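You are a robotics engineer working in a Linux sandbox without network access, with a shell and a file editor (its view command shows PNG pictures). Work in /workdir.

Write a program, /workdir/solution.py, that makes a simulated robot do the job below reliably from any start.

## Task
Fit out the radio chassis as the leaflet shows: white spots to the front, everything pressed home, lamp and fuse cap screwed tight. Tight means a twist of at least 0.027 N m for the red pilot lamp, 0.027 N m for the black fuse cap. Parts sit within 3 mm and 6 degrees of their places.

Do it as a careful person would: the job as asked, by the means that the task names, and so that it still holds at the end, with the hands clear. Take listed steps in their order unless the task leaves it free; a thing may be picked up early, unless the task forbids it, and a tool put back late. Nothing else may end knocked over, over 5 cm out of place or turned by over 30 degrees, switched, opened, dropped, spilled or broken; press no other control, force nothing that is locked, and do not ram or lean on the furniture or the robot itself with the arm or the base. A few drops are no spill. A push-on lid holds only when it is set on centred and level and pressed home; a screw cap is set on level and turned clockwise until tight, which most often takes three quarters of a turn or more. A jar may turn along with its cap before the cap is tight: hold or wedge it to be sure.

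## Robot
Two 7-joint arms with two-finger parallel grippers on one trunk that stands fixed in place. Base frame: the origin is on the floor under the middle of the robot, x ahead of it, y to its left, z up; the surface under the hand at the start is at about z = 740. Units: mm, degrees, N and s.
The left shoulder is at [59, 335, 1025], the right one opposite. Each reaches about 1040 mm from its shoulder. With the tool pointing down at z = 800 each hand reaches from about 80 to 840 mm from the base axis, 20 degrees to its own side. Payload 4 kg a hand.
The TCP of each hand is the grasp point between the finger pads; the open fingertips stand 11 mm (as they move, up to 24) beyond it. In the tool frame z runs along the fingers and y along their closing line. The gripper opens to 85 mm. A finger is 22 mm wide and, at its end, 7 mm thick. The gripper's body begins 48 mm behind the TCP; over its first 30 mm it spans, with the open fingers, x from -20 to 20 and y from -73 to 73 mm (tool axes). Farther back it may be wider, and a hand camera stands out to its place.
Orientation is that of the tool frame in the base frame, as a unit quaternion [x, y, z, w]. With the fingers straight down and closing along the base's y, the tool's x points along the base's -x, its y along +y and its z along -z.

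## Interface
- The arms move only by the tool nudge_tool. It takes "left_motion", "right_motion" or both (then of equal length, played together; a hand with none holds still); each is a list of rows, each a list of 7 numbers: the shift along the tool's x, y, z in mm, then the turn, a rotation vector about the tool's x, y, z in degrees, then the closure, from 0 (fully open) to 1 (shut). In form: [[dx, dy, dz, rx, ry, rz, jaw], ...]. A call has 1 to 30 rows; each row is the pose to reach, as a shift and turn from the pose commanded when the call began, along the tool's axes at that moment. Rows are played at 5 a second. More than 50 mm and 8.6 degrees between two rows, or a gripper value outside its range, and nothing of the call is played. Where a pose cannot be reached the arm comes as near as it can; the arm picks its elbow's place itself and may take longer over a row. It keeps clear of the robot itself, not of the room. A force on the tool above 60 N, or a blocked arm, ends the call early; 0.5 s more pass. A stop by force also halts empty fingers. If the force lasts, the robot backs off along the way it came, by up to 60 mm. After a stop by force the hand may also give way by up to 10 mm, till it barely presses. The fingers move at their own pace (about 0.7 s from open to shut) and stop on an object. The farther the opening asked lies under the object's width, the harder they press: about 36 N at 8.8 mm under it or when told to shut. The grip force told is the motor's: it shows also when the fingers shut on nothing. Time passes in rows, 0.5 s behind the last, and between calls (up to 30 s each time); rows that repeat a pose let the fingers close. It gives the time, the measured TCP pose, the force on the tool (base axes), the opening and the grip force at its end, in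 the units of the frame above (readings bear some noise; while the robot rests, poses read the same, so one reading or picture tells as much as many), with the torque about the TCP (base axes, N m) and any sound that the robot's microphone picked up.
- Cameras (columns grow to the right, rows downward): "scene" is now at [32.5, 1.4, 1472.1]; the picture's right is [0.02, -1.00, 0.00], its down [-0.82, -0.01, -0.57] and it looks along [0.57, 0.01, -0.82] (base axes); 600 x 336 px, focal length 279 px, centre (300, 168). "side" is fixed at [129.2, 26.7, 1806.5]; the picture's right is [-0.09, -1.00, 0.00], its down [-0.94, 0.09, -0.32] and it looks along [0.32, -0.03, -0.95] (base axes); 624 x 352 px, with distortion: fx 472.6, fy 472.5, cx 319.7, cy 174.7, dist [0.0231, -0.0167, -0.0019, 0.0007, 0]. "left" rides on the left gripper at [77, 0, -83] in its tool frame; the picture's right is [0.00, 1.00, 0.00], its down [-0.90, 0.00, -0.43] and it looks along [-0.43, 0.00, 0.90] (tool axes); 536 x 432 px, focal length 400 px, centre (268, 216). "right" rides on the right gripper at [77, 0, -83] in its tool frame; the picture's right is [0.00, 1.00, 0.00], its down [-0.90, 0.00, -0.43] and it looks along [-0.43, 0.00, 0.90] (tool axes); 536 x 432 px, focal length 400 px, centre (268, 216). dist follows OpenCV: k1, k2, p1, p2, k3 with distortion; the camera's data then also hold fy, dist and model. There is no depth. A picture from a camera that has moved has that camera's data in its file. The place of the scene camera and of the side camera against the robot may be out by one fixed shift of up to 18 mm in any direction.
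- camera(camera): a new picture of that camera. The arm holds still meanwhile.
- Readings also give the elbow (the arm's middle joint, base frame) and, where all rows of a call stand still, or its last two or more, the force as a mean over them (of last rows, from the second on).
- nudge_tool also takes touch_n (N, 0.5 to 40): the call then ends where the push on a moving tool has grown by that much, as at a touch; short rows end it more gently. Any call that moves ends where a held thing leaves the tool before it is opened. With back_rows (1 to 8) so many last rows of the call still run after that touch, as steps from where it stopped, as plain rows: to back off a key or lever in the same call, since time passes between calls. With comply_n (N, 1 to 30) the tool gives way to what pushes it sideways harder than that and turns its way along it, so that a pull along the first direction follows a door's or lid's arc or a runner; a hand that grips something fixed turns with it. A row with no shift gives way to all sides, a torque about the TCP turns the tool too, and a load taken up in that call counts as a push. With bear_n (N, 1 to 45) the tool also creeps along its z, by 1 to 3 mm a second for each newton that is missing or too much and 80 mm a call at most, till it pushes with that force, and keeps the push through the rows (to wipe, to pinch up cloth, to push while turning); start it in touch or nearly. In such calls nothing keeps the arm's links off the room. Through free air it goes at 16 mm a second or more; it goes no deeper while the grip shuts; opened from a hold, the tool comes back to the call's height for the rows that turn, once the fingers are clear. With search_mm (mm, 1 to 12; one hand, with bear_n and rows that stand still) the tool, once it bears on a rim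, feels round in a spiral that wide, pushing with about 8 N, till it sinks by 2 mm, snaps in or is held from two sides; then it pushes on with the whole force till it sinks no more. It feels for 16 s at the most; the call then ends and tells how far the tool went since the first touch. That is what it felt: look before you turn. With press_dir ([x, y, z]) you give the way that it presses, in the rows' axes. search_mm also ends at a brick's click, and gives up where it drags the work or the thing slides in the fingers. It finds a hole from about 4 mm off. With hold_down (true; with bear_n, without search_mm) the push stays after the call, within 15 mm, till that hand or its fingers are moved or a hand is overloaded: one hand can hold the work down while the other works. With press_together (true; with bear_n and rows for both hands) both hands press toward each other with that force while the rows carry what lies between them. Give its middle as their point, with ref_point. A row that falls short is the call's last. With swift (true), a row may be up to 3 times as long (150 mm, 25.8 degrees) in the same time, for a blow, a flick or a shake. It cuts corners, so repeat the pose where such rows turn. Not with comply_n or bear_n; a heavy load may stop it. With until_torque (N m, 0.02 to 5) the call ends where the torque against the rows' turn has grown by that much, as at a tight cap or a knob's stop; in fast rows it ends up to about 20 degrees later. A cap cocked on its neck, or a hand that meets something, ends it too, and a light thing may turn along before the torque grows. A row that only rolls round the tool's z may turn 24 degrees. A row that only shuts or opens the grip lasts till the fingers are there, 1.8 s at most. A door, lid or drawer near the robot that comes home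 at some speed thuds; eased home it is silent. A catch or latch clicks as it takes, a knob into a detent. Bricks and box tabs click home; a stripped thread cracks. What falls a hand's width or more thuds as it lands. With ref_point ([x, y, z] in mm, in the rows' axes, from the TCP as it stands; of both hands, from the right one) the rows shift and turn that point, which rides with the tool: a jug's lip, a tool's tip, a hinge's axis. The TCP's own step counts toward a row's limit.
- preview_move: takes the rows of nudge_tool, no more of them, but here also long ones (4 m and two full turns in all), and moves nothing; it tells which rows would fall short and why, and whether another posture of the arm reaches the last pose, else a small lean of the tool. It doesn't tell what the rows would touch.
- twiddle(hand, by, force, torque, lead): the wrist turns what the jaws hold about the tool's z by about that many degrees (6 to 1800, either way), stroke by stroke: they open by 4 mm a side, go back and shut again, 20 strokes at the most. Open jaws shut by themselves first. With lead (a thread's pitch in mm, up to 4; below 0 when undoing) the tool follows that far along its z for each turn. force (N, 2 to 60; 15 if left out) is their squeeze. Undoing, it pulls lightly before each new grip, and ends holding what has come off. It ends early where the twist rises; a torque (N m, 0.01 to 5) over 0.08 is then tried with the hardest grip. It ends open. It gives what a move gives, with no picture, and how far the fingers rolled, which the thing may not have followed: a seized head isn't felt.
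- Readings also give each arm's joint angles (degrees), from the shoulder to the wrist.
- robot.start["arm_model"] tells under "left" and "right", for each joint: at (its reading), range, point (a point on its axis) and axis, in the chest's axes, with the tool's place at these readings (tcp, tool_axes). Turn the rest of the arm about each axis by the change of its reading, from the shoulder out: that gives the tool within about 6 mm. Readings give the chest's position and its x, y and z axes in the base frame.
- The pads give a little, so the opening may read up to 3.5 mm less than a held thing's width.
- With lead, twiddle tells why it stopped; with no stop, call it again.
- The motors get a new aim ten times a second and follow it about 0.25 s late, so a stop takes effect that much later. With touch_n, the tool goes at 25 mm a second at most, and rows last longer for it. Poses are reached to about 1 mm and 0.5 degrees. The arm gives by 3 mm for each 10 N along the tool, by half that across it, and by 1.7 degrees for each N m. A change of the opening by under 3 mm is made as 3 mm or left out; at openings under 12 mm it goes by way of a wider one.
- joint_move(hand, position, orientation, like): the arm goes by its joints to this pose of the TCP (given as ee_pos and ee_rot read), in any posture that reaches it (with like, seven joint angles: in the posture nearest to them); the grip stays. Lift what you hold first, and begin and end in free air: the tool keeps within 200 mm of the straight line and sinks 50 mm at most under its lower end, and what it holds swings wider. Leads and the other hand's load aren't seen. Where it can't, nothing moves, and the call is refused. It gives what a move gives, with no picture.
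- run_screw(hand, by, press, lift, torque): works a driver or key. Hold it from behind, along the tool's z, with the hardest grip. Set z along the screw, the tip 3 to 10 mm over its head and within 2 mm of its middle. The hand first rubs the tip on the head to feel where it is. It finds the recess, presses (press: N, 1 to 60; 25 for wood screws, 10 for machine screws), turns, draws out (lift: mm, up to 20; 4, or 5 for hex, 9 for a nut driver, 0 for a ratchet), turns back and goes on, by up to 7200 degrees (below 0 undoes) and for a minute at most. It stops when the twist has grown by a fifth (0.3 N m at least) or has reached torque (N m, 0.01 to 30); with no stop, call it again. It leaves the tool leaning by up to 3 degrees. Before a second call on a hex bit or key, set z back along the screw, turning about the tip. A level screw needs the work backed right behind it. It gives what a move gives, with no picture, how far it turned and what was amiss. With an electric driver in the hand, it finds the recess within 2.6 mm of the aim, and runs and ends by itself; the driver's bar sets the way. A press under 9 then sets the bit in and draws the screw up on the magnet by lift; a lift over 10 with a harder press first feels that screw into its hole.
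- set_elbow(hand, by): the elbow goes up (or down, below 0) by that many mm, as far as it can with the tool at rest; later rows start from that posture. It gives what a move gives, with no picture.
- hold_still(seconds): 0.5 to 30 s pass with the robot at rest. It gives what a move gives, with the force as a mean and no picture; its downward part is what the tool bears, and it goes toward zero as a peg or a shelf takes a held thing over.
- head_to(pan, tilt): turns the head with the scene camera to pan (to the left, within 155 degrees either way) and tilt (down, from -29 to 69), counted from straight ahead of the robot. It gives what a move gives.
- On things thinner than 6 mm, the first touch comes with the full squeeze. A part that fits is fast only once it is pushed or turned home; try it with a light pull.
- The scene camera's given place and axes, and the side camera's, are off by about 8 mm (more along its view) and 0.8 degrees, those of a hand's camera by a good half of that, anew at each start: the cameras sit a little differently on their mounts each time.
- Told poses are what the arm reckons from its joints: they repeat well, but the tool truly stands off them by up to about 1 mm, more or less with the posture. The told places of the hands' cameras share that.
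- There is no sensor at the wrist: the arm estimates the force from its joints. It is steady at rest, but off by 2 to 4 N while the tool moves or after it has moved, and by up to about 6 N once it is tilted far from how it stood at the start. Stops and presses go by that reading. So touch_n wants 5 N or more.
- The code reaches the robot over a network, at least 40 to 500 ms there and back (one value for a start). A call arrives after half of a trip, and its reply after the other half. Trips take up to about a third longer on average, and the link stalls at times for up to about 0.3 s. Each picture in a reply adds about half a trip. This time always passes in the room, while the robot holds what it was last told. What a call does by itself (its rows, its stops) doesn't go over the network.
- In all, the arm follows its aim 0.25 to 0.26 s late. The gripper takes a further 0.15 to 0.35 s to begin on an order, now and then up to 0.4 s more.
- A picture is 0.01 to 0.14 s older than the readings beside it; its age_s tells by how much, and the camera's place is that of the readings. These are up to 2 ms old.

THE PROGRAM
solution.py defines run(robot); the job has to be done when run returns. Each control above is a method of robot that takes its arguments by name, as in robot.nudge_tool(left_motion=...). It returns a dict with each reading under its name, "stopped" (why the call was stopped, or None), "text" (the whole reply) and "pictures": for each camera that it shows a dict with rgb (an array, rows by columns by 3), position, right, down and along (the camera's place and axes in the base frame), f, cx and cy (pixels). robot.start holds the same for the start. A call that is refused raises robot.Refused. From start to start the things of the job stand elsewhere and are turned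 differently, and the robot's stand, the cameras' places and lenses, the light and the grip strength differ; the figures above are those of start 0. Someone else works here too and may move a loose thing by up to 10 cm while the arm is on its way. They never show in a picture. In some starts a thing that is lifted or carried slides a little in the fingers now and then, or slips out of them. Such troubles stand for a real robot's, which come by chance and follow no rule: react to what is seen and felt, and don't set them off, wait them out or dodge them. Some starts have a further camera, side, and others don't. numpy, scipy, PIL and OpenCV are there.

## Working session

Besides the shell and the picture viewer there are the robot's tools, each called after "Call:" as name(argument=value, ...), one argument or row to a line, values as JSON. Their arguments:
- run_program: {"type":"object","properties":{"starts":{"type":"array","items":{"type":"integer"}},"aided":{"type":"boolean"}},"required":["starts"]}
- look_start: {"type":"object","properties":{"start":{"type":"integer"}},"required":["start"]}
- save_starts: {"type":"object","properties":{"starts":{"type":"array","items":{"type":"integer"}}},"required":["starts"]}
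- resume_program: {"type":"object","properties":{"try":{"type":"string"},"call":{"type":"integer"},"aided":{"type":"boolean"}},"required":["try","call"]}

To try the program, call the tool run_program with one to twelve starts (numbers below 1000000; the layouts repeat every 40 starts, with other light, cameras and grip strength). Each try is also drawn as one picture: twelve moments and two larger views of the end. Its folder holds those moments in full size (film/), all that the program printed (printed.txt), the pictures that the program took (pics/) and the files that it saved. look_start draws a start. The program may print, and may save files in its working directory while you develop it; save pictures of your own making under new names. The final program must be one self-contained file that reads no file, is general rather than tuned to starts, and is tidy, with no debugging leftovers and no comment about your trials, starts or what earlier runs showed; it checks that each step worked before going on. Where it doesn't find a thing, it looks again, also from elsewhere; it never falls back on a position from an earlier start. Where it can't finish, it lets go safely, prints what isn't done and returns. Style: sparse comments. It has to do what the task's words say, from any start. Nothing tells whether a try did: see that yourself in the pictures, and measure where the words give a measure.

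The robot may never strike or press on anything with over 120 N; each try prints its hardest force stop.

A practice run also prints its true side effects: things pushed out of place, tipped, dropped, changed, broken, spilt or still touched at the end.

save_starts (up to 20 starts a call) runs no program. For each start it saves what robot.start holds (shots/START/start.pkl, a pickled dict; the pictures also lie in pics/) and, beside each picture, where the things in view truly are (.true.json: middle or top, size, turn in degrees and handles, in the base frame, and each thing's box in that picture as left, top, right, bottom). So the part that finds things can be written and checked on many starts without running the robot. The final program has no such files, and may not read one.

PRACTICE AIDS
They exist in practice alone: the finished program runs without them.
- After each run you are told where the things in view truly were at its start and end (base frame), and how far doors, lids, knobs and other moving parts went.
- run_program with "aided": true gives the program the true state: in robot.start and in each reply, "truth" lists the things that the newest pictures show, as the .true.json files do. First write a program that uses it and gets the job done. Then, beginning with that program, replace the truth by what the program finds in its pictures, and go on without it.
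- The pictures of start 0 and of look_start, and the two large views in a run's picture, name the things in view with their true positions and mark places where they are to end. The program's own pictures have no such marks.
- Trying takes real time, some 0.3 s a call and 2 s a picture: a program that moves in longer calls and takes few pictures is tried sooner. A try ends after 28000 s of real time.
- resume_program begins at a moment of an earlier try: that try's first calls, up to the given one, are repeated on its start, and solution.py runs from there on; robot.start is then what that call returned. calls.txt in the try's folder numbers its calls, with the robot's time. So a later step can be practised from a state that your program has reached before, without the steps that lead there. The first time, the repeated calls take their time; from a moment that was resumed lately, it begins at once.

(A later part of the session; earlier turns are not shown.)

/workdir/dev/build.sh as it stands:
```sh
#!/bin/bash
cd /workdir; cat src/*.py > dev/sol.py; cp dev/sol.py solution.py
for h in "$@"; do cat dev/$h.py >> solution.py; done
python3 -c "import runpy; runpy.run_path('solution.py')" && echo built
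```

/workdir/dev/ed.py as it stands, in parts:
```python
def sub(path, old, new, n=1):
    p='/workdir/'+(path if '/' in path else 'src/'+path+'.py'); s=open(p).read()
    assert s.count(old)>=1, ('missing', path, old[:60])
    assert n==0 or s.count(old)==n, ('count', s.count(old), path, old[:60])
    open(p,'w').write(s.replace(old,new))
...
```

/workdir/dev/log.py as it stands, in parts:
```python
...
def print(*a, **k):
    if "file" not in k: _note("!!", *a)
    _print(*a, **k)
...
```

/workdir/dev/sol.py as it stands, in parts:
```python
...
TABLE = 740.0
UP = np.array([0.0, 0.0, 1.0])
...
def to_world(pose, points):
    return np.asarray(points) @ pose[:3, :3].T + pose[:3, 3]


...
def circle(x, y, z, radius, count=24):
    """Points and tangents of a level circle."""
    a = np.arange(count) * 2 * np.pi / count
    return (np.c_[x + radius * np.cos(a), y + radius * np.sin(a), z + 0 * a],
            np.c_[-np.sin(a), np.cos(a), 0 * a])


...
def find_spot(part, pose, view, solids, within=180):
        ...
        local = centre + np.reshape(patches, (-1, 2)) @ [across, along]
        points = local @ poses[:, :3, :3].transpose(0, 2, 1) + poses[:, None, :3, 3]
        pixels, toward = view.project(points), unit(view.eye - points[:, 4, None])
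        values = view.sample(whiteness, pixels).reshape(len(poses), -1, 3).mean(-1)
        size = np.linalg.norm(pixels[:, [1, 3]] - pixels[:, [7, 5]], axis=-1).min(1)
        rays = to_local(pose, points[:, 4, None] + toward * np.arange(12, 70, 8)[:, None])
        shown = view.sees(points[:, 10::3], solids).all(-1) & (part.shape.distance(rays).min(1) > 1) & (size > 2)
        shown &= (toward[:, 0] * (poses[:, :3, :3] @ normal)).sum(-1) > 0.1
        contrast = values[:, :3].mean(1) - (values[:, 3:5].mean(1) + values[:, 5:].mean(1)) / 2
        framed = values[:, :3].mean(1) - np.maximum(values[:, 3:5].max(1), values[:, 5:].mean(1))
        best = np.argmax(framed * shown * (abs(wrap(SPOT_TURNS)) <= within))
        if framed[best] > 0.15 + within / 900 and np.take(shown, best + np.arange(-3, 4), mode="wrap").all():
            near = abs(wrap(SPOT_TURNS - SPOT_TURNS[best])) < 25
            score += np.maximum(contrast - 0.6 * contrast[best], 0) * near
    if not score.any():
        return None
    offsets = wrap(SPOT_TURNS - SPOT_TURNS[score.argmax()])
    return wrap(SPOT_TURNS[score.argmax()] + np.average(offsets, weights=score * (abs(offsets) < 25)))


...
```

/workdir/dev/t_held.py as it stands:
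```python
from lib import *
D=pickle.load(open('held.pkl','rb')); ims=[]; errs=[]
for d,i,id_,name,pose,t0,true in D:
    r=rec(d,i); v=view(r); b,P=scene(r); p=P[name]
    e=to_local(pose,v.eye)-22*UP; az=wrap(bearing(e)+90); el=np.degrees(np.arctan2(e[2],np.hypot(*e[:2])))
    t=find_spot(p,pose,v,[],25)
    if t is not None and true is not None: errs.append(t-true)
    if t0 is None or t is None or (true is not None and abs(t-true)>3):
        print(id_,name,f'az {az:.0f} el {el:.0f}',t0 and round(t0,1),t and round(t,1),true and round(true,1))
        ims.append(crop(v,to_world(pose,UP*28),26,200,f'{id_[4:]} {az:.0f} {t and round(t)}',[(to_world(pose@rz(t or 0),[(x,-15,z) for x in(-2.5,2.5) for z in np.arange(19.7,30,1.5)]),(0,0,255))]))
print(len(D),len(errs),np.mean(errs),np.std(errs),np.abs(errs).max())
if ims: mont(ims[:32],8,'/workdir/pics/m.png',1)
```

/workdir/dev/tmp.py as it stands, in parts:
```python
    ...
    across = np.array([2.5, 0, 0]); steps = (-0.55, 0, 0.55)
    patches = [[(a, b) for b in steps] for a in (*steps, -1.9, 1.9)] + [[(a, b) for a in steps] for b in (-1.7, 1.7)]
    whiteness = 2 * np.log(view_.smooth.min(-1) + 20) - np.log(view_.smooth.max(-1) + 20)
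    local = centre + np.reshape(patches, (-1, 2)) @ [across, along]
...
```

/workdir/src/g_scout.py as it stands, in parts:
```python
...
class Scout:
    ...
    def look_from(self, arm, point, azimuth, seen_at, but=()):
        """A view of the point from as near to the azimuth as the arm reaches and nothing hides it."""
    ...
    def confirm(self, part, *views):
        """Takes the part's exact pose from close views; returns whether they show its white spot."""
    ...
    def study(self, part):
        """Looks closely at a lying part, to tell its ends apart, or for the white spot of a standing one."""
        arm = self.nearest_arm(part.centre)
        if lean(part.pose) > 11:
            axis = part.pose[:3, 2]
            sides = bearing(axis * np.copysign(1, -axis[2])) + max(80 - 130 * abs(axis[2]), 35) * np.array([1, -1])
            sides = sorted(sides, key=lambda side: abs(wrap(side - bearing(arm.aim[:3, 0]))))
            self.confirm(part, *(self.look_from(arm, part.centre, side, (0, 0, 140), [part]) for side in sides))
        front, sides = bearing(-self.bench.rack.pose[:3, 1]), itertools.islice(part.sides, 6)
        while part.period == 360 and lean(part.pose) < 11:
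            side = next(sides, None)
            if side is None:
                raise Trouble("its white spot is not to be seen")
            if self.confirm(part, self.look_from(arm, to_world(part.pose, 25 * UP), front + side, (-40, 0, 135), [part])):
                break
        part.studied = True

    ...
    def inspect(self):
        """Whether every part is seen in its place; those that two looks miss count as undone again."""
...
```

```bash
cd /workdir/dev && cat > e26.py <<'E'
from ed import *
f='d_find'
import inspect, ed
print(inspect.getsource(ed))
E
python3 e26.py; cd /workdir; cat src/c_view.py src/e_bench.py
```

```text
def sub(path, old, new, n=1):
    p='/workdir/'+(path if '/' in path else 'src/'+path+'.py'); s=open(p).read()
    assert s.count(old)>=1, ('missing', path, old[:60])
    assert n==0 or s.count(old)==n, ('count', s.count(old), path, old[:60])
    open(p,'w').write(s.replace(old,new))
def span(path, start, end, new):
    p='/workdir/'+(path if '/' in path else 'src/'+path+'.py'); s=open(p).read()
    i=s.index(start); j=s.index(end,i+1) if end else len(s)
    open(p,'w').write(s[:i]+new+s[j:])



# ---------------------------------------------------------------- pictures

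class View:
    """A picture with the place of its camera."""

    def __init__(self, picture, mount_error=np.zeros(6), gain=np.ones(3), fingers=None):
        self.f, self.c = picture["f"], np.array([picture["cx"], picture["cy"]]) - 0.5
        self.raw = np.asarray(picture["rgb"], np.float32)
        if picture.get("dist") is not None:
            lens, ideal = (np.array([[self.f, 0, self.c[0]], [0, fy, self.c[1]], [0, 0, 1]])
                           for fy in (picture["fy"], self.f))
            self.raw = cv2.undistort(self.raw, lens, np.asarray(picture["dist"], float), None, ideal)
        self.size = np.array(self.raw.shape[1::-1])
        self.told = shift(*picture["position"])
        self.told[:3, :3] = np.transpose([picture["right"], picture["down"], picture["along"]])
        self.fingers = fingers
        self.correct(mount_error, gain)

    def correct(self, mount_error, gain):
        self.pose = self.told @ nudged(mount_error)
        self.eye = self.pose[:3, 3]
        self.rgb = self.raw * np.float32(gain)
        self.smooth = cv2.GaussianBlur(self.rgb, (0, 0), 0.7)
        self.chroma, self.maps = chroma(self.smooth), {}

    def project(self, points, pose=None):
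        local = to_local(self.pose if pose is None else pose, points)
        return local[..., :2] / np.maximum(local[..., 2:], 1) * self.f + self.c

    def on_level(self, pixels, z):
        flat = (np.asarray(pixels, float) - self.c) / self.f
        ray = flat @ self.pose[:3, :2].T + self.pose[:3, 2]
        return self.eye + ray * (z - self.eye[2]) / np.minimum(ray[..., 2:], -1e-3)

    @staticmethod
    def sample(image, pixels):
        """image at an array of pixels with two leading dimensions."""
        return cv2.remap(image, pixels.astype(np.float32), None, cv2.INTER_LINEAR, borderMode=cv2.BORDER_REPLICATE)

    def sees(self, points, solids=()):
        pixels = self.project(points)
        seen = ((pixels > 2) & (pixels < self.size - 3)).all(-1)
        if self.fingers:
            seen[seen] = ~self.fingers.hides(points[seen], self.eye, 0.8)
        for solid in solids:
            seen[seen] = ~solid.hides(points[seen], self.eye)
        return seen

    def likeness(self, material):
        if material not in self.maps:
            shade, gloss, hue, brightness = map(np.float32, MATERIALS[material])
            spread = np.array([hue, hue, brightness])
            offset, run = (self.chroma - shade) / spread, (gloss - shade) / spread
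            offset -= np.clip(offset @ run / (run @ run), 0, 1)[..., None] * run
            self.maps[material] = 1 / (1 + ((offset * offset) @ np.ones(3, np.float32) / 5) ** 2)
        return self.maps[material]

    @cached_property
    def glints(self):
        """Per pixel, 1 beside something thin and bright, down to -0.3 where there is nothing like it."""
        glint = cv2.morphologyEx(np.log(self.smooth.min(-1) + 15), cv2.MORPH_TOPHAT, np.ones((9, 9)))
        return cv2.blur(cv2.dilate(np.clip(glint * 3 - 0.5, -0.3, 1), np.ones((3, 3))), (3, 3))

    @cached_property
    def detail(self):
        """Per pixel, how much fine pattern there is beyond the camera's grain; 1 and more is plenty."""
        sharp = cv2.GaussianBlur(self.chroma[..., 2], (0, 0), 0.7)
        pattern = cv2.blur(abs(sharp - cv2.GaussianBlur(sharp, (0, 0), 1.5)), (3, 3))
        return (pattern - np.percentile(pattern, 30)) / 0.02

    def evidence(self, material):
        """Per pixel, from 1 where it shows the material to -1 where it shows bare furniture."""
        ground = np.max([self.likeness(m) for m in ("baize", "wood", "enamel")], 0)
        if material == "mirror":
            return 0.5 - 0.3 * ground
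        if material == "glass":
            return (0.9 - ground * 1.2) * (np.linalg.norm(self.chroma[..., :2], axis=-1) < 0.42)
        if material == "cream":
            paler_than_wood = 0.386 - cv2.GaussianBlur(self.chroma @ np.float32([1, 0, 0.0545]), (0, 0), 1.2)
            return np.where(self.likeness(material) > 0.2, np.clip(paler_than_wood / 0.015, -0.3, 1), -ground)
        return self.likeness(material) - ground

    def paint(self, image, points, value, rim=3):
        """Fills the outline of a convex body."""
        points = points[to_local(self.pose, points)[:, 2] > 10]
        if len(points) > 2:
            outline = cv2.convexHull(self.project(points).round().astype(np.int32))
            cv2.polylines(cv2.fillConvexPoly(image, outline, value), [outline], True, value, rim)


def level_grid(pose, half, cell):
    """Points of a level grid round a pose; rows run along its y, columns along its x."""
    x, y = np.meshgrid(*(np.arange(-int(h / cell), int(h / cell) + 1) * cell for h in half))
    return to_world(pose, np.stack([x, y, 0 * x], -1))


def chroma(rgb):
    """Red and blue against green, and brightness, all as logarithms."""
    log = np.log(np.maximum(rgb, 0) + 6)
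    return np.stack([log[..., 0] - log[..., 1], log[..., 2] - log[..., 1], log.mean(-1)], -1).astype(np.float32)


def plan_photo(views, grid, solids=()):
    """The mean chroma that the views show at a grid of points; nan where none sees."""
    total, weight = 0.0, 0.0
    for view in views:
        seen = view.sees(grid, solids)[..., None]
        total, weight = total + seen * view.sample(view.chroma, view.project(grid)), weight + seen
    return np.float32(np.where(weight > 0, total / np.maximum(weight, 1), np.nan))


def match_board(board, views, centre, reach, yaws, cell, solids=()):
    """The pose within reach of centre at which a drawing of the board fits best, and the fit."""
    plan = level_grid(np.eye(4), board.half + 14, cell)[..., :2]
    inside = (abs(plan) < board.half).all(-1)
    drawing = np.where(inside[..., None], board.colour, BAIZE).astype(np.float32)
    for x, y, radius, colour in board.discs:
        drawing[np.linalg.norm(plan - [x, y], axis=-1) < radius] = colour
    weights = np.float32([1, 1, 0.4])
    drawing = chroma(cv2.GaussianBlur(drawing, (0, 0), 0.8)) * weights
    origin = shift(centre[0], centre[1], board.top)
    grid = level_grid(origin, [np.hypot(*board.half + 14) + reach] * 2, cell)
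    photo = plan_photo(views, grid, solids) * weights
    photo = np.where(np.isnan(photo), drawing.mean((0, 1)), photo)
    best = (None, -1.0)
    for yaw in yaws:
        cells = level_grid(rz(yaw), board.half + 14 + reach, cell)[..., :2] / cell + len(grid) // 2
        scores = cv2.matchTemplate(View.sample(photo, cells), drawing, cv2.TM_CCOEFF_NORMED)
        x, y = np.meshgrid(*((np.arange(n) - (n - 1) / 2) * cell for n in scores.shape[::-1]))
        i = np.where(np.hypot(x, y) <= reach, scores, -1).argmax()
        if scores.flat[i] > best[1]:
            best = origin @ rz(yaw) @ shift(x.flat[i], y.flat[i]), float(scores.flat[i])
    return best


def find_leaflet(views, chassis):
    """The pose behind the chassis at which there is paper inside the sheet's rim and none outside."""
    run = np.linspace(0.05, 0.95, 12)
    rim = np.array([point for t in run for point in ((1, t, 1, 0), (-1, t, -1, 0), (2 * t - 1, 1, 0, 1),
                                                     (2 * t - 1, 0, 0, -1))])
    points, outward = rim[:, [0, 1, 1]] * LEAFLET_CORNER, unit(rim[:, [2, 3, 3]] * LEAFLET_CORNER)
    pose = shift(chassis.pose[0, 3] + 180, chassis.pose[1, 3], TABLE) @ rz(-90)
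    for step, count, margin in ((14, 12, 12), (4, 5, 5), (1.5, 3, 3)):
        cells = np.arange(-count, count + 1) * step
        poses = np.array([pose @ shift(x, y) @ rz(turn) for x in cells for y in cells for turn in cells[::2] / 5])
        score = 0.0
        for view in views:
            inner, outer = ((points + side * outward) @ poses[:, :3, :3].transpose(0, 2, 1) + poses[:, None, :3, 3]
                            for side in (-margin, margin))
            paper = [view.sample(view.likeness("paper"), view.project(side)) for side in (inner, outer)]
            score += ((paper[0] - paper[1]) * view.sees(inner, [chassis]) * view.sees(outer, [chassis])).sum(1)
        pose = poses[score.argmax()]
    return pose


def find_edges(view, pixels, normals, materials, reach):
    """Offsets along the normals to the likeliest edges, and how distinct these are."""
    steps = np.arange(-reach - 1.5, reach + 1.6, 0.5)
    lines = pixels[:, None] + normals[:, None] * steps[:, None]
    sideways = normals[:, None, ::-1] * [1, -1]
    colours = sum(view.sample(view.smooth, lines + k * sideways) for k in (-1.2, 0, 1.2)) / 3
    change = np.linalg.norm(colours[:, 2:] - colours[:, :-2], axis=-1)
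    inner = change[:, 1:-1]
    contrast = inner / np.sqrt(colours[:, 2:-2].mean(-1) + 20)
    peak = (inner >= change[:, :-2]) & (inner > change[:, 2:])
    merit = peak * np.sqrt(contrast) * np.exp(-0.5 * (steps[2:-2] / reach) ** 2)
    for material in set(materials) & set(MATERIALS):
        own = view.sample(view.likeness(material), lines[materials == material])
        own = np.pad(own, ((0, 0), (3, 3)), "edge")
        merit[materials == material] *= 1 + 0.7 * (own[:, :-10] - own[:, 10:])
    row, i = np.arange(len(pixels)), merit.argmax(1)
    before, at, after = change[row, i], change[row, i + 1], change[row, i + 2]
    offset = steps[2:-2][i] + 0.25 * np.clip((after - before) / (2 * at - before - after + 1e-6), -1, 1)
    return offset, np.clip(contrast[row, i] * peak[row, i] / 0.6 - 0.35, 0, 1)


def fit_edges(views, outline, draw, spread, reaches=(5, 4, 3, 2, 1.5)):
    """Moves a model till its edges lie on those of the pictures.

    outline(view, x) gives the model's visible edges, as Shape.edges does, and
    draw(view, x, points) their pixels, for the unknowns x, which are near 0 within spread.
    Returns x, the share of edge points that found an edge, and how many there were.
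    """
    spread = np.asarray(spread, float)
    x, support, count = np.zeros(len(spread)), 0.0, 0
    for reach in reaches:
        slopes, offsets, weights = [], [], []
        for view in views:
            points, tangents, materials = outline(view, x)
            if len(points) == 0:
                continue
            pixels = draw(view, x, points)
            normals = unit(draw(view, x, points + 0.3 * tangents) - pixels)[:, ::-1] * [-1, 1]
            offset, weight = find_edges(view, pixels, normals, materials, reach)
            slopes.append(np.transpose([((draw(view, x + 0.01 * d, points) - pixels) * normals).sum(1) / 0.01
                                        for d in np.eye(len(x))]))
            offsets.append(offset)
            weights.append(weight)
        if not slopes:
            return x, 0.0, 0
        slope, offset, weight = map(np.concatenate, (slopes, offsets, weights))
        step = np.zeros(len(x))
        for scale in (0.7 * reach, 0.45 * reach, 0.3 * reach, 0.3 * reach):
            w = weight / (1 + ((offset - slope @ step) / max(scale, 0.6)) ** 2) ** 2 / 2
            step = np.linalg.solve(slope.T * w @ slope + np.diag(spread ** -2), slope.T * w @ offset - x / spread ** 2)
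        x = x + step
        support, count = float(np.mean(weight * (abs(offset - slope @ step) < 0.9))), len(offset)
    return x, support, count


def board_outline(board, view, pose, solids):
    edges = board.edges()
    seen = view.sees(to_world(pose, edges[0]), solids)
    return [column[seen] for column in edges]


def refine_board(board, pose, views, solids=(), spread=(5, 5, 2)):
    def moved(x):
        return pose @ shift(x[0], x[1]) @ rz(x[2])

    outlines = {view: board_outline(board, view, pose, solids) for view in views}
    x, support, count = fit_edges(views, lambda view, x: outlines[view],
                                  lambda view, x, points: view.project(to_world(moved(x), points)), spread)
    return moved(x), support, count


def calibrate_camera(chassis, views):
    """From views at several wrist turns: the error of the camera's mount and the chassis pose."""
    rough = {}
    for view in views:
        yaw = bearing(chassis.pose[:3, 0])
        pose, _ = match_board(chassis, [view], chassis.pose[:3, 3], 24, yaw + np.arange(-2, 2.1), 2)
        points = board_outline(chassis, view, pose, [chassis])[0]
        x, support, _ = fit_edges([view], lambda v, x: board_outline(chassis, v, pose, [chassis]),
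                                  lambda v, x, p: v.project(to_world(pose @ nudged(x), p)),
                                  (6, 6, 10, 0.6, 0.6, 2), (12, 10, 8, 6, 4, 3, 2, 1.5))
        if support > 0.45:
            rough[view] = points, view.project(to_world(pose @ nudged(x), points))
    if len(rough) < 3:
        return np.zeros(6), chassis.pose, np.inf

    def chassis_pose(x):
        return chassis.pose @ shift(x[6], x[7]) @ rz(x[8])

    def misses(x):
        seen = [view.project(to_world(chassis_pose(x), points), view.told @ nudged(x)) - pixels
                for view, (points, pixels) in rough.items()]
        return np.r_[np.concatenate(seen).ravel(), x[:6] / [3, 3, 6, 0.25, 0.25, 0.25]]

    solution = least_squares(misses, np.zeros(9), loss="soft_l1")
    return solution.x[:6], chassis_pose(solution.x), float(np.sqrt(np.mean(solution.fun ** 2)))


def colour_gain(chassis, views):
    """The factors that give the chassis its known colour."""
    grid = level_grid(chassis.pose, chassis.half - 5, 6)
    colours = [view.sample(view.raw, view.project(grid))[view.sees(grid, [chassis])] for view in views]
    return chassis.colour / np.median(np.concatenate(colours), 0)


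# ---------------------------------------------------------------- the bench

EASE = ("metal", "red", "blue", "green", "yellow", "gold", "orange", "cream", "brown", "grey", "black")
COATED = {"grey valve": True, "clear valve": False}


class Bench:
    """What is known of the things on the table."""

    def __init__(self):
        self.chassis, self.rack, self.tray = self.boards = make_boards()
        self.leaflet = make_leaflet()
        self.steps = leaflet_steps()
        self.parts = [part for step in self.steps for part in step]
        self.table = np.zeros((0, 1, 2), np.float32)

    def solids(self, but=()):
        things = (*self.boards, self.leaflet, *self.parts)
        return [thing for thing in things if thing.pose is not None and thing not in but]

    def occluders(self, part):
        return self.solids([other for other in self.parts if other is part or not (other.sure or other.fitted)])

    def room(self, points, margins=0.0, but=()):
        """The least distance from the points to the table and the things on it, if under 25."""
        points, margins = np.asarray(points), np.broadcast_to(margins, len(points))
        least = min((points[:, 2] - TABLE - margins).min(), 25)
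        for solid in self.solids(but):
            low, high = solid.bounds()
            near = ((points > low - 30) & (points < high + 30)).all(1)
            if near.any():
                least = min(least, (solid.distance(points[near]) - margins[near]).min())
        return least

    def hand_room(self, pose, opening, but=()):
        points, margins = hand_points(round(opening))
        return self.room(to_world(pose, points), margins, but)

    def ground(self, point):
        return max([TABLE] + [board.top for board in self.boards if board.covers(point)])

    def holes(self):
        return to_world(self.rack.pose, [(x, y, 0) for x, y, _ in RACK_HOLES])

    def free_places(self, part, near, count=8):
        """The nearest level places with room all round for the part."""
        disc = np.concatenate([circle(0, 0, 0, (part.shape.height / 2 + 24) * share, 16)[0] for share in (0.3, 0.65, 1)])
        grid = level_grid(shift(*near[:2]), (360, 360), 24).reshape(-1, 3)
        places = []
        for place in sorted(grid, key=lambda place: np.linalg.norm(place[:2] - near[:2])):
            if len(places) < count and self.inset(place) > 90:
                place = place + self.ground(place) * UP
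                if (all(np.linalg.norm(place - other) > 80 for other in places)
                        and all(np.ptp(1 * board.covers(place + disc)) == 0 for board in self.boards)
                        and not self.chassis.covers(place) and self.room(place + disc + 14 * UP, but=[part]) > 12):
                    places.append(place)
        return places

    def seat(self, part, height, like=None):
        """The part's pose at a height in its socket, facing front or turned like a given pose."""
        yaw = 0 if like is None else bearing(like[:3, 0] @ self.chassis.pose[:3, :3])
        return self.chassis.pose @ shift(*part.socket, height) @ rz(yaw)

    def in_socket(self, part):
        foot = to_local(self.seat(part, part.entry), part.pose[:3, 3])
        return np.hypot(*foot[:2]) < 4 and foot[2] < -2 and lean(part.pose) < 6

    def doubt(self, point):
        """Has the loose parts near a point looked for again."""
        for part in self.parts:
            part.sure &= part.fitted or part.pose is not None and np.linalg.norm(part.centre - point) > 120

    def add_table(self, view):
        """Widens the table's known outline by the baize that the view shows."""
        baize = cv2.findNonZero(cv2.erode(np.uint8(view.likeness("baize") > 0.85), np.ones((7, 7))))
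        if baize is not None:
            points = np.float32(view.on_level(baize[::7], TABLE)[..., :2])
            points = points[np.linalg.norm(points[:, 0] - view.eye[:2], axis=-1) < 600]
            self.table = cv2.convexHull(np.r_[self.table, points]) if len(points) else self.table

    def inset(self, point):
        """How far a point lies inside the table's outline."""
        return cv2.pointPolygonTest(self.table, (float(point[0]), float(point[1])), True)

    def matcher(self, part, views, masked=True):
        fittings = [box for box in self.chassis.corners[1:] if np.linalg.norm(box.mean(0)[:2] - part.socket) > 5]
        fittings += [circle(x, y, 0, r, 8)[0] for x, y, r, _ in self.chassis.discs if part.kind != "plug"]
        bodies = [*to_world(self.chassis.pose, fittings), *to_world(self.leaflet.pose, self.leaflet.corners)]
        bodies += [to_world(other.pose, other.shape.hull) for other in self.parts
                   if other is not part and (other.sure or other.fitted)]
        bodies *= masked
        masks = [np.pad(np.ones(view.size[::-1] - 2, np.uint8), 1) for view in views]
        for view, mask in zip(views, masks):
            for body in (*bodies, *to_world(view.fingers.pose, view.fingers.corners)):
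                view.paint(mask, body, 0)
        return Matcher(part.shape, views, masks, [self.chassis])

    def resting_poses(self, part, view, pixel):
        """Ways in which the part could rest on the ray through a pixel, as (poses, manner)."""
        for (manner, poses, anchors), level in itertools.product(part.shape.rests, {TABLE, *(b.top for b in self.boards)}):
            for anchor in anchors:
                place = view.on_level(pixel, level + anchor) - anchor * UP
                possible = self.inset(place) > -5 or any(board.covers(place, 60) for board in self.boards)
                if manner == "leaning":
                    possible &= any(board.covers(place, 30) and board.top > level for board in self.boards)
                elif manner == "sunk" and part.kind == "plug":
                    hole = min(self.holes(), key=lambda hole: np.linalg.norm(hole - place))
                    place, possible = hole, np.linalg.norm(hole - place) < 25
                elif manner == "sunk":
                    possible = self.tray.covers(place)
                if possible and self.ground(place) == level:
                    yield shift(*place) @ poses, manner

    def guesses(self, part, matcher, near, reach):
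        """The likeliest resting poses at the patches of the part's colour, as (pose, manner)."""
        rated = {}
        for view, mask in zip(matcher.views, matcher.masks):
            patches = cv2.medianBlur(np.uint8(view.evidence(part.colour) * mask > 0.4), 3)
            _, _, sizes, pixels = cv2.connectedComponentsWithStats(patches)
            within = np.linalg.norm((view.on_level(pixels, TABLE + 35) - near)[:, :2], axis=1) < reach
            for i in [i for i in np.argsort(-sizes[:, 4]) if i and within[i] and sizes[i, 4] > 35][:10]:
                for poses, manner in self.resting_poses(part, view, pixels[i]):
                    place = (*(poses[0, :3, 3] // 6), len(poses), manner)
                    if place not in rated:
                        rating = matcher.rate(poses)
                        rated[place] = rating.max(), poses[rating.argmax()], manner
        best = []
        for _, pose, manner in sorted(rated.values(), key=lambda guess: -guess[0]):
            wanted = len(best) < 7 or manner == "sunk" and sum(other == "sunk" for _, other in best) < 2
            if wanted and all(np.linalg.norm(pose - other) > 9 for other, _ in best) and self.overlap(part, pose) < 10:
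                best.append((pose, manner))
        return best

    def overlap(self, part, pose):
        """How deep the part would cut into a board, unless it stands upright."""
        body = to_world(pose, part.shape.mesh[:, ::4].reshape(-1, 3))
        return 0 if lean(pose) < 11 else -self.room(body, but=[*self.parts, self.leaflet])

    def manner(self, shape, pose):
        """How a shape in the pose rests: sunk into a hole, level or leaning."""
        tilt = lean(pose)
        height = to_world(pose, shape.hull)[:, 2].min() - self.ground(to_world(pose, shape.middle * UP))
        if tilt < 4 and height < -3:
            return "sunk"
        return "level" if min(tilt, abs(tilt - shape.recline), 180 - tilt) < 4 and height < 3 else "leaning"

    def can_lean(self, part, pose):
        body = to_world(pose, part.shape.hull)
        upper = body[body[:, 2] > self.ground(to_world(pose, part.shape.middle * UP)) + 9]
        return len(upper) == 0 or self.room(upper, but=[part]) < 6 or self.chassis.covers(body).any()

    def oddness(self, part, pose):
        """How unlikely it is that the part rests in the pose."""
        manner = self.manner(part.shape, pose)
        oddness = 0.1 * (pose[2, 2] < -0.9) + 0.06 * max(self.overlap(part, pose) - 3, 0)
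        oddness += 0.08 * sum(np.linalg.norm((pose - other)[:3, 3]) < 15 for other in part.suspects[-3:])
        if manner == "leaning":
            return oddness + (0.04 if self.can_lean(part, pose) else 0.3)
        if manner == "sunk" and part.kind == "plug" and not self.chassis.covers(pose[:3, 3]):
            return oddness + (-0.15 if np.hypot(*(self.holes() - pose[:3, 3]).T[:2]).min() < 6 else 0.3)
        if manner == "sunk":
            return oddness - 0.04
        return oddness - 0.05 * pose[2, 2] * (part.kind == "push")

    def candidates(self, part, matcher, near, reach):
        """The poses of the part that are worth a close fit."""
        tries = [(*matcher.improve(pose, manner), manner) for pose, manner in self.guesses(part, matcher, near, reach)]
        tries.sort(key=lambda result: -result[1])
        poses = [pose for i, (pose, rating, manner) in enumerate(tries)
                 if i < 5 and rating > 0.6 * tries[0][1] or manner == "sunk"]
        if part.pose is not None:
            poses = [part.pose, *poses, matcher.improve(part.pose, self.manner(part.shape, part.pose))[0]]
        for pose in poses[:3]:
            manner = self.manner(part.shape, pose)
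            variants = [matcher.improve(pose, "leaning")[0]] if manner == "level" and self.can_lean(part, pose) else []
            poses += variants + [variant @ part.shape.flip for variant in (pose, *variants) if manner != "sunk"]
        if part.pose is not None and self.in_socket(part):
            poses += [self.seat(part, height, part.pose) for height in (part.home, part.entry - 5)]
        return poses

    def recognise(self, part, views, near, reach):
        """The best pose of the part where it was or within reach of a point, and its merit from 0 to 1."""
        shape, matcher, solids = part.shape, self.matcher(part, views), self.occluders(part)
        best = None, 0.0
        for pose in self.candidates(part, matcher, near, reach):
            spread = (2, 2, 2, 4, 4, 4) if self.manner(shape, pose) == "leaning" else (2, 2, 0.3, 0.6, 0.6, 4)
            pose, support = refine_part(shape, pose, views, solids, spread)
            unmoved = part.is_near(pose) or part.is_near(pose @ shape.flip) and not part.studied
            rating = matcher.rate(pose[None])[0] + 0.42 * (unmoved and part.sure)
            merit = np.sqrt(max(rating, 0) * support) - self.oddness(part, pose)
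            if part.kind == "plug" and lean(pose) > 45:
                merit *= 1 + 0.25 * pins_seen(shape, pose, views, solids)
            if part.name in COATED and is_coated(shape, pose, views, solids) not in (None, COATED[part.name]):
                merit *= 0.3
            merit -= 0.15 * np.linalg.norm((pose[:3, 3] - near)[:2] / reach) ** 4 * (not unmoved)
            if merit > best[1]:
                best = pose, merit
        return best

    def is_gone(self, part, views):
        """Whether views that ought to show the part where it was show something else."""
        covered = [other for other in self.parts if other.socket == part.socket and part.shape is CAN]
        solids = self.solids([part, *covered])
        ends = to_world(part.pose, np.outer([part.shape.middle, part.shape.height], UP))
        views = [view for view in views if view.sees(ends + 5 * UP, solids).all()]
        if not views:
            return False
        pose, support = refine_part(part.shape, part.pose, views, solids, (1.5, 1.5, 0.5, 1, 1, 2), reaches=(4, 2, 1.5))
        return self.matcher(part, views, masked=False).rate(pose[None], overrun=0)[0] * support < 0.05

    def review(self, views):
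        for part in self.parts:
            if part.sure and not part.fitted:
                part.sure = not self.is_gone(part, [v for v in views if np.linalg.norm(v.eye - part.centre) < 450])

    def identify(self, parts, views, near, reach):
        """Places those of the parts that the views show; the easy ones go first and mask the rest."""
        for part in sorted(parts, key=lambda part: (EASE.index(part.colour), -part.shape.height)):
            pose, merit = self.recognise(part, views, near, reach)
            if merit > 0.35:
                part.is_seen_at(pose)
```

```bash
cd /workdir; cat src/f_plan.py
```

```text
# ---------------------------------------------------------------- planning

# purpose: fit (into its socket), stand (upright, to take it anew), lay (where there is more
# room) or drag (away from a wall). grasp: the tool's pose in the part's frame.
Move = namedtuple("Move", "purpose arm part grasp width opening target cost")
PURPOSES = ("fit", "stand", "lay", "drag")
HOVER = 50.0


def grasp_turns(purpose, part, pose):
    """Turns of the tool in the part's frame that leave the jaws about level, each with its cost."""
    shape, upright = part.shape, abs(pose[2, 2]) > 0.98
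    if shape.depth or upright:
        azimuths = range(0, 360, 90 if shape.depth else 15)
    else:
        azimuths = bearing(pose[2]) + np.add.outer([0, 180], [0, 9, -9, 17, -17, 24, -24]).ravel()
    turns = []
    for azimuth, pitch in itertools.product(azimuths, np.arange(-180, 180, 7.5)):
        off_spot = abs(wrap(azimuth + 90)) * (part.period == 360 and purpose == "fit")
        if purpose == "fit" and part.kind == "plug" and (off_spot > 50 or abs(pitch) > 46 or not upright):
            continue
        if purpose == "lay":
            turns.append((0, rz(azimuth) @ ry(pitch) @ rx(180)))
        elif abs(pitch) <= 60:
            turns.append((abs(pitch) + pitch ** 2 / 100 + off_spot / 4, rz(azimuth) @ ry(pitch) @ rx(180)))
    if purpose == "lay" and shape.height < 75:
        turns += [(40, rz(bearing(pose[2]) + roll) @ ry(90) @ rx(180) @ rz(end))
                  for roll in range(-30, 31, 10) for end in (90, -90)]
    return [(cost + 180 - lean(tool) + 60 * abs(tool[2, 1]), turn) for cost, turn in turns
            if lean(tool := pose @ turn) > 118 and abs(tool[2, 1]) < 0.42]


def lying(shape, pose):
    """The part on its side on a level at the origin, with the same side up as in the pose."""
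    roll = bearing(pose[2]) - wrap(bearing(pose[2]), 90) * bool(shape.depth)
    flat = ry(-shape.recline) @ rz(-roll) @ shift(z=-shape.height / 2)
    return shift(z=-to_world(flat, shape.hull)[:, 2].min()) @ flat


def way_out(tool):
    """Up, as nearly as the jaws can go without moving toward what is between them."""
    return unit(UP - tool[2, 1] * tool[:3, 1])


class Planner:
    """Chooses the next move that brings a part nearer to its socket."""

    def __init__(self, bench, arms):
        self.bench, self.arms = bench, arms
        self.failed = []

    @contextmanager
    def attempt(self, tool):
        """Has later plans shun a tool pose if what is done there goes wrong."""
        try:
            yield
        except Trouble:
            self.failed.append(tool)
            raise

    def by_distance(self, pose):
        return sorted(self.arms, key=lambda arm: np.linalg.norm(arm.shoulder - pose[:3, 3]))

    def plan(self, part):
        arms = self.by_distance(part.pose)
        fits = [move for arm in arms if (move := self.cheapest("fit", arm, part, part.pose))]
        if fits:
            return min(fits, key=lambda move: move.cost + 25 * (move.arm is not arms[0]))
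        return self.regrasp(part) or next(self.ways_to_free(arms[0], part), None)

    def regrasp(self, part, clear_of=None):
        return next(filter(None, (self.cheapest(purpose, arm, part, part.pose, clear_of=clear_of)
                                  for arm in self.by_distance(part.pose) for purpose in ("stand", "lay"))), None)

    def ways_to_free(self, arm, part):
        """Moves for a part that can't be gripped: sweeps that free it, neighbours put aside, harmless sweeps."""
        def distance(pose):
            return np.linalg.norm((pose[:3, 3] - arm.shoulder)[:2])

        drags = sorted(self.drags(arm, part), key=lambda move: move.cost)
        yield from (move for move in drags[:30] if self.leads_on("drag", part, move.target))
        loose = [other for other in self.bench.parts if other is not part and other.sure and not other.fitted]
        for other in sorted(loose, key=lambda other: other.distance(part.centre)):
            if other.distance(part.centre) < part.shape.height / 2 + 50 and (move := self.regrasp(other, part)):
                yield move
        yield from (move for move in drags if distance(move.target) < max(distance(part.pose), 660))

    def leads_on(self, purpose, part, pose):
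        arms = self.by_distance(pose)[:1 + (purpose == "stand")]
        return purpose == "fit" or any(self.cheapest(later, arm, part, pose, np.inf)
                                       for later in PURPOSES[:PURPOSES.index(purpose)] for arm in arms)

    def cheapest(self, purpose, arm, part, pose, margin=3.0, clear_of=None):
        """A move whose cost is within the margin of the least, or None."""
        targets = [(cost, target) for cost, target in self.targets(purpose, part, pose)
                   if not clear_of or clear_of.distance(to_world(target, part.shape.middle * UP)) > 110]
        spin = tilt_and_spin(arm.aim)[2]
        turns = [(cost + abs(wrap(bearing((pose @ turn)[:3, 0]) - spin)) / 40, turn)
                 for cost, turn in grasp_turns(purpose, part, pose)]
        roll = 70 if part.kind == "screw" else 140
        best, limit, leads_on = None, np.inf, {}
        for cost, turn in sorted(turns, key=lambda turn: turn[0]):
            rough = shift(z=part.shape.grips[0]) @ turn @ shift(z=-10)
            if cost >= limit or (cost := cost + self.strain(arm, pose @ rough)) >= limit:
                continue
            ends = []
            for extra, grasp, width, opening in self.grips(part, turn):
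                if cost + extra + min(ends, default=[0])[0] >= limit:
                    continue
                start = cost + extra + self.crowding(arm, pose @ grasp, opening, part)
                if start < limit and not ends:
                    ends = sorted((far + self.strain(arm, target @ rough, pose @ rough, roll), i)
                                  for i, (far, target) in enumerate(targets) if cost + far < limit)
                for end, i in ends:
                    if start + end >= limit or list(leads_on.values()).count(False) > 20:
                        break
                    total = start + end + self.crowding(arm, targets[i][1] @ grasp, opening, part)
                    if total < limit and i not in leads_on:
                        leads_on[i] = self.leads_on(purpose, part, targets[i][1])
                    if total < limit and leads_on[i]:
                        best = Move(purpose, arm, part, grasp, width, opening, targets[i][1], total)
                        limit = total - margin
        return best

    @staticmethod
    def grips(part, turn):
        """Places of the fingers for a turn of the tool, as (cost, grasp, width, opening)."""
        shape = part.shape
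        depths = [(16, 0)] * (part.kind != "screw") + [(10, 2), (6, 6), (4, 14), (1, 20 if shape.depth else 50)]
        endwise = abs(turn[2, 1]) > 0.9
        places = [(shape.height / 2, aside) for aside in (0, 2.5, -2.5)] if endwise else [(z, 0) for z in shape.grips]
        for rank, (height, aside) in enumerate(places):
            body = to_local(shift(z=height) @ turn, shape.hull)
            width = np.ptp(body[np.hypot(body[:, 0], body[:, 2]) < 12, 1])
            for depth, shallow in depths:
                grasp = shift(z=height) @ turn @ shift(aside, 0, depth - tip_length(width))
                for gap, narrow in ((12, 0), (7, 8)):
                    yield (1 if endwise else 10) * rank + shallow + narrow, grasp, width, min(width + gap, 85)

    def drags(self, arm, part):
        """The sweeps that there is room for, with the fingers astride the part or shut behind it."""
        bench, shape, centre = self.bench, part.shape, part.centre
        body = to_world(part.pose, shape.hull)
        upper = body[body[:, 2] > body[:, 2].min() + 9]
        least_room, least_inset = min(bench.room(upper, but=[part]), 1) - 2, min(bench.inset(centre) - 5, 45)
        ways = [(bearing(part.pose[:3, 2]) + turn, True) for turn in (90, -90)]
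        ways += [(bearing(board.pose[:3, 0]) + turn, False)
                 for board in bench.boards for turn in range(0, 360, 15) if board.covers(centre, 60)]
        for (way, astride), length in itertools.product(ways, (22, 40, 70, 110)):
            ahead = rz(way)[:3, 0]
            steps = [ahead * step for step in np.linspace(0, length, length // 10 + 1)]
            if (bench.inset(centre + steps[-1]) < least_inset
                    or any(bench.room(upper + step, but=[part]) < least_room for step in steps)):
                continue
            opening = 2 * shape.radius + 6 if astride else 0
            tips = centre if astride else centre + ahead * (((body - centre) @ ahead).min() - 18)
            for height, tilt, spin in itertools.product(np.arange(centre[2] - 2, body[:, 2].max() - 4, 2),
                                                        sorted(range(-45, 46, 15), key=abs),
                                                        range(90, 450, 180 if astride else 90)):
                tool = tool_pose((*tips[:2], height), (0, 0, way + spin)) @ ry(tilt) @ shift(z=-tip_length(opening))
                cost = self.strain(arm, tool) + length / 3 + 30 * (not astride)
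                if cost < np.inf and all(self.crowding(arm, shift(*s) @ tool, opening, part) < np.inf for s in steps):
                    target = shift(*steps[-1] + ahead * 5 * (not astride)) @ part.pose
                    yield Move("drag", arm, part, inverse(part.pose) @ tool, 0, opening, target, cost)
                    break

    def strain(self, arm, pose, before=None, roll=140):
        """The cost of a pose near the limits of the arm or near one that failed; inf if out of reach."""
        above = shift(z=HOVER + 15) @ pose
        if arm.slack(above) < 0:
            return np.inf
        q = arm.posture(pose)
        if q is None or arm.posture(above) is None:
            return np.inf
        excess = [35 - q[5], q[5] - 100, (abs(q[4]) - 70) / 2, (abs(q[6]) - roll) / 2, abs(q[2]) / 4,
                  q[3] - 125, 2 * (q[0] - 56), (15 - arm.slack(above)) / 3]
        cost = np.maximum(excess, 0).sum()
        if before is not None:
            cost += abs(arm.posture(before) - q)[4:].sum() / 25
        return cost + 40 * sum(np.linalg.norm((pose - other)[:3] * [60, 60, 60, 1]) < 25 for other in self.failed)

    def crowding(self, arm, tool, opening, part):
        """The cost of little room for the hand on its way to a pose; inf if it doesn't get there."""
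        room = np.inf
        for height in (0, 14, 35):
            room = min(room, self.bench.hand_room(shift(*way_out(tool) * height) @ tool, opening, [part]))
            if room < 1:
                return np.inf
        if any(arm.posture(shift(z=height) @ tool) is None for height in (0, HOVER + 5)):
            return np.inf
        return 8 * max(2.5 - room, 0) + max(6 - room, 0) / 2

    def roomiest(self, tool, move):
        """The tool's pose, shifted and turned a little where that keeps the hand off things."""
        def moved(x):
            return shift(*tool[:3, 3] + [x[0], x[1], 0]) @ rz(1.5 * x[2]) @ shift(*-tool[:3, 3]) @ tool

        def merit(x):
            return min(self.bench.hand_room(moved(x), move.opening, [move.part]), 2.5) - 0.2 * np.linalg.norm(x)

        return tool if merit((0, 0, 0)) >= 2.5 else moved(max(itertools.product((0, 1.2, -1.2), repeat=3), key=merit))

    def targets(self, purpose, part, pose):
        """Poses that the part can be brought to, each with its cost."""
        bench, shape = self.bench, part.shape
        if purpose == "fit":
            return [(0, bench.seat(part, part.home) @ rz(yaw)) for yaw in range(0, 360, part.period or 15)]
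        if purpose == "stand" and part.kind == "plug":
            places = [hole for hole in bench.holes()[:-1] if bench.room([hole + 26 * UP], but=[part]) > 24]
            rest = shift(z=-shape.base)
        elif purpose == "stand":
            places, rest = bench.free_places(part, pose[:3, 3]) * (part.kind == "push"), np.eye(4)
        else:
            places, rest = bench.free_places(part, pose[:3, 3]), lying(shape, pose)
        return [(np.linalg.norm(place - pose[:3, 3]) / 40 + np.linalg.norm(place[:2] - [400, 250]) / 40,
                 shift(*place) @ rz(yaw) @ rest) for place in places for yaw in range(0, 360, 20)]
```

```bash
cd /workdir/dev && cat > e26.py <<'E'
from ed import *
sub('d_find','''    patches = [[(a, b) for b in steps] for a in (*steps, -1.9, 1.9)] + [[(a, b) for a in steps] for b in (-1.7, 1.7)]
''','''    patches = [[(a, b) for b in steps] for a in (*steps, -1.9, -1.4, 1.4, 1.9)]
    patches += [[(a, b) for a in steps] for b in (-1.7, -1.3, 1.3, 1.7)]
''')
sub('d_find','''        contrast = values[:, :3].mean(1) - (values[:, 3:5].mean(1) + values[:, 5:].mean(1)) / 2
        framed = values[:, :3].mean(1) - np.maximum(values[:, 3:5].max(1), values[:, 5:].mean(1))
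''','''        left, right, below, above = values[:, :3].mean(1) - np.minimum(values[:, 3::2], values[:, 4::2]).T
        contrast, framed = (left + right + below + above) / 4, np.min([left, right, (below + above) / 2], 0)
''')
sub('d_find','framed[best] > 0.15 + within / 900','framed[best] > 0.09 + within / 700')
sub('e_bench','''        disc = np.concatenate([circle(0, 0, 0, (part.shape.height / 2 + 24) * share, 16)[0] for share in (0.3, 0.65, 1)])
''','''        radius = part.shape.height / 2 + 24
        disc = np.concatenate([circle(0, 0, 0, radius * share, 16)[0] for share in (0.3, 0.65, 1)])
''')
sub('e_bench','''        for (manner, poses, anchors), level in itertools.product(part.shape.rests, {TABLE, *(b.top for b in self.boards)}):
''','''        levels = {TABLE, *(board.top for board in self.boards)}
        for (manner, poses, anchors), level in itertools.product(part.shape.rests, levels):
''')
sub('g_scout','''            if self.confirm(part, self.look_from(arm, to_world(part.pose, 25 * UP), front + side, (-40, 0, 135), [part])):
''','''            view = self.look_from(arm, to_world(part.pose, 25 * UP), front + side, (-40, 0, 135), [part])
            if self.confirm(part, view):
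''')
E
python3 e26.py && cd .. && awk 'length>120{print FILENAME": "FNR}' src/*.py; dev/build.sh log; cd dev; python3 t_held.py | tail -1; ls ../pics | head -40; ls ../runs/004_start0 ../runs/004_start0/pics | head -40
```

```text
built
196 149 -0.28564326966358716 1.7642177901008644 5.985655045083661
leaf.png
m.png
m1.png
m2.png
sc0.png
sc1.png
sc2.png
sc3.png
sc4.png
../runs/004_start0:
calls.txt
ch0.pkl
ch1.pkl
ch2.pkl
film.png
leaf_0_212.pkl
leaf_0_355.pkl
leaf_0_70.pkl
leaf_1_212.pkl
leaf_1_355.pkl
leaf_1_70.pkl
leaf_2_212.pkl
leaf_2_355.pkl
leaf_2_70.pkl
ltray.pkl
ltray2.pkl
ltray3.pkl
ltray4.pkl
printed.txt
solution.py
tray.pkl
tray2.pklls: cannot access '../runs/004_start0/pics': No such file or directory
```

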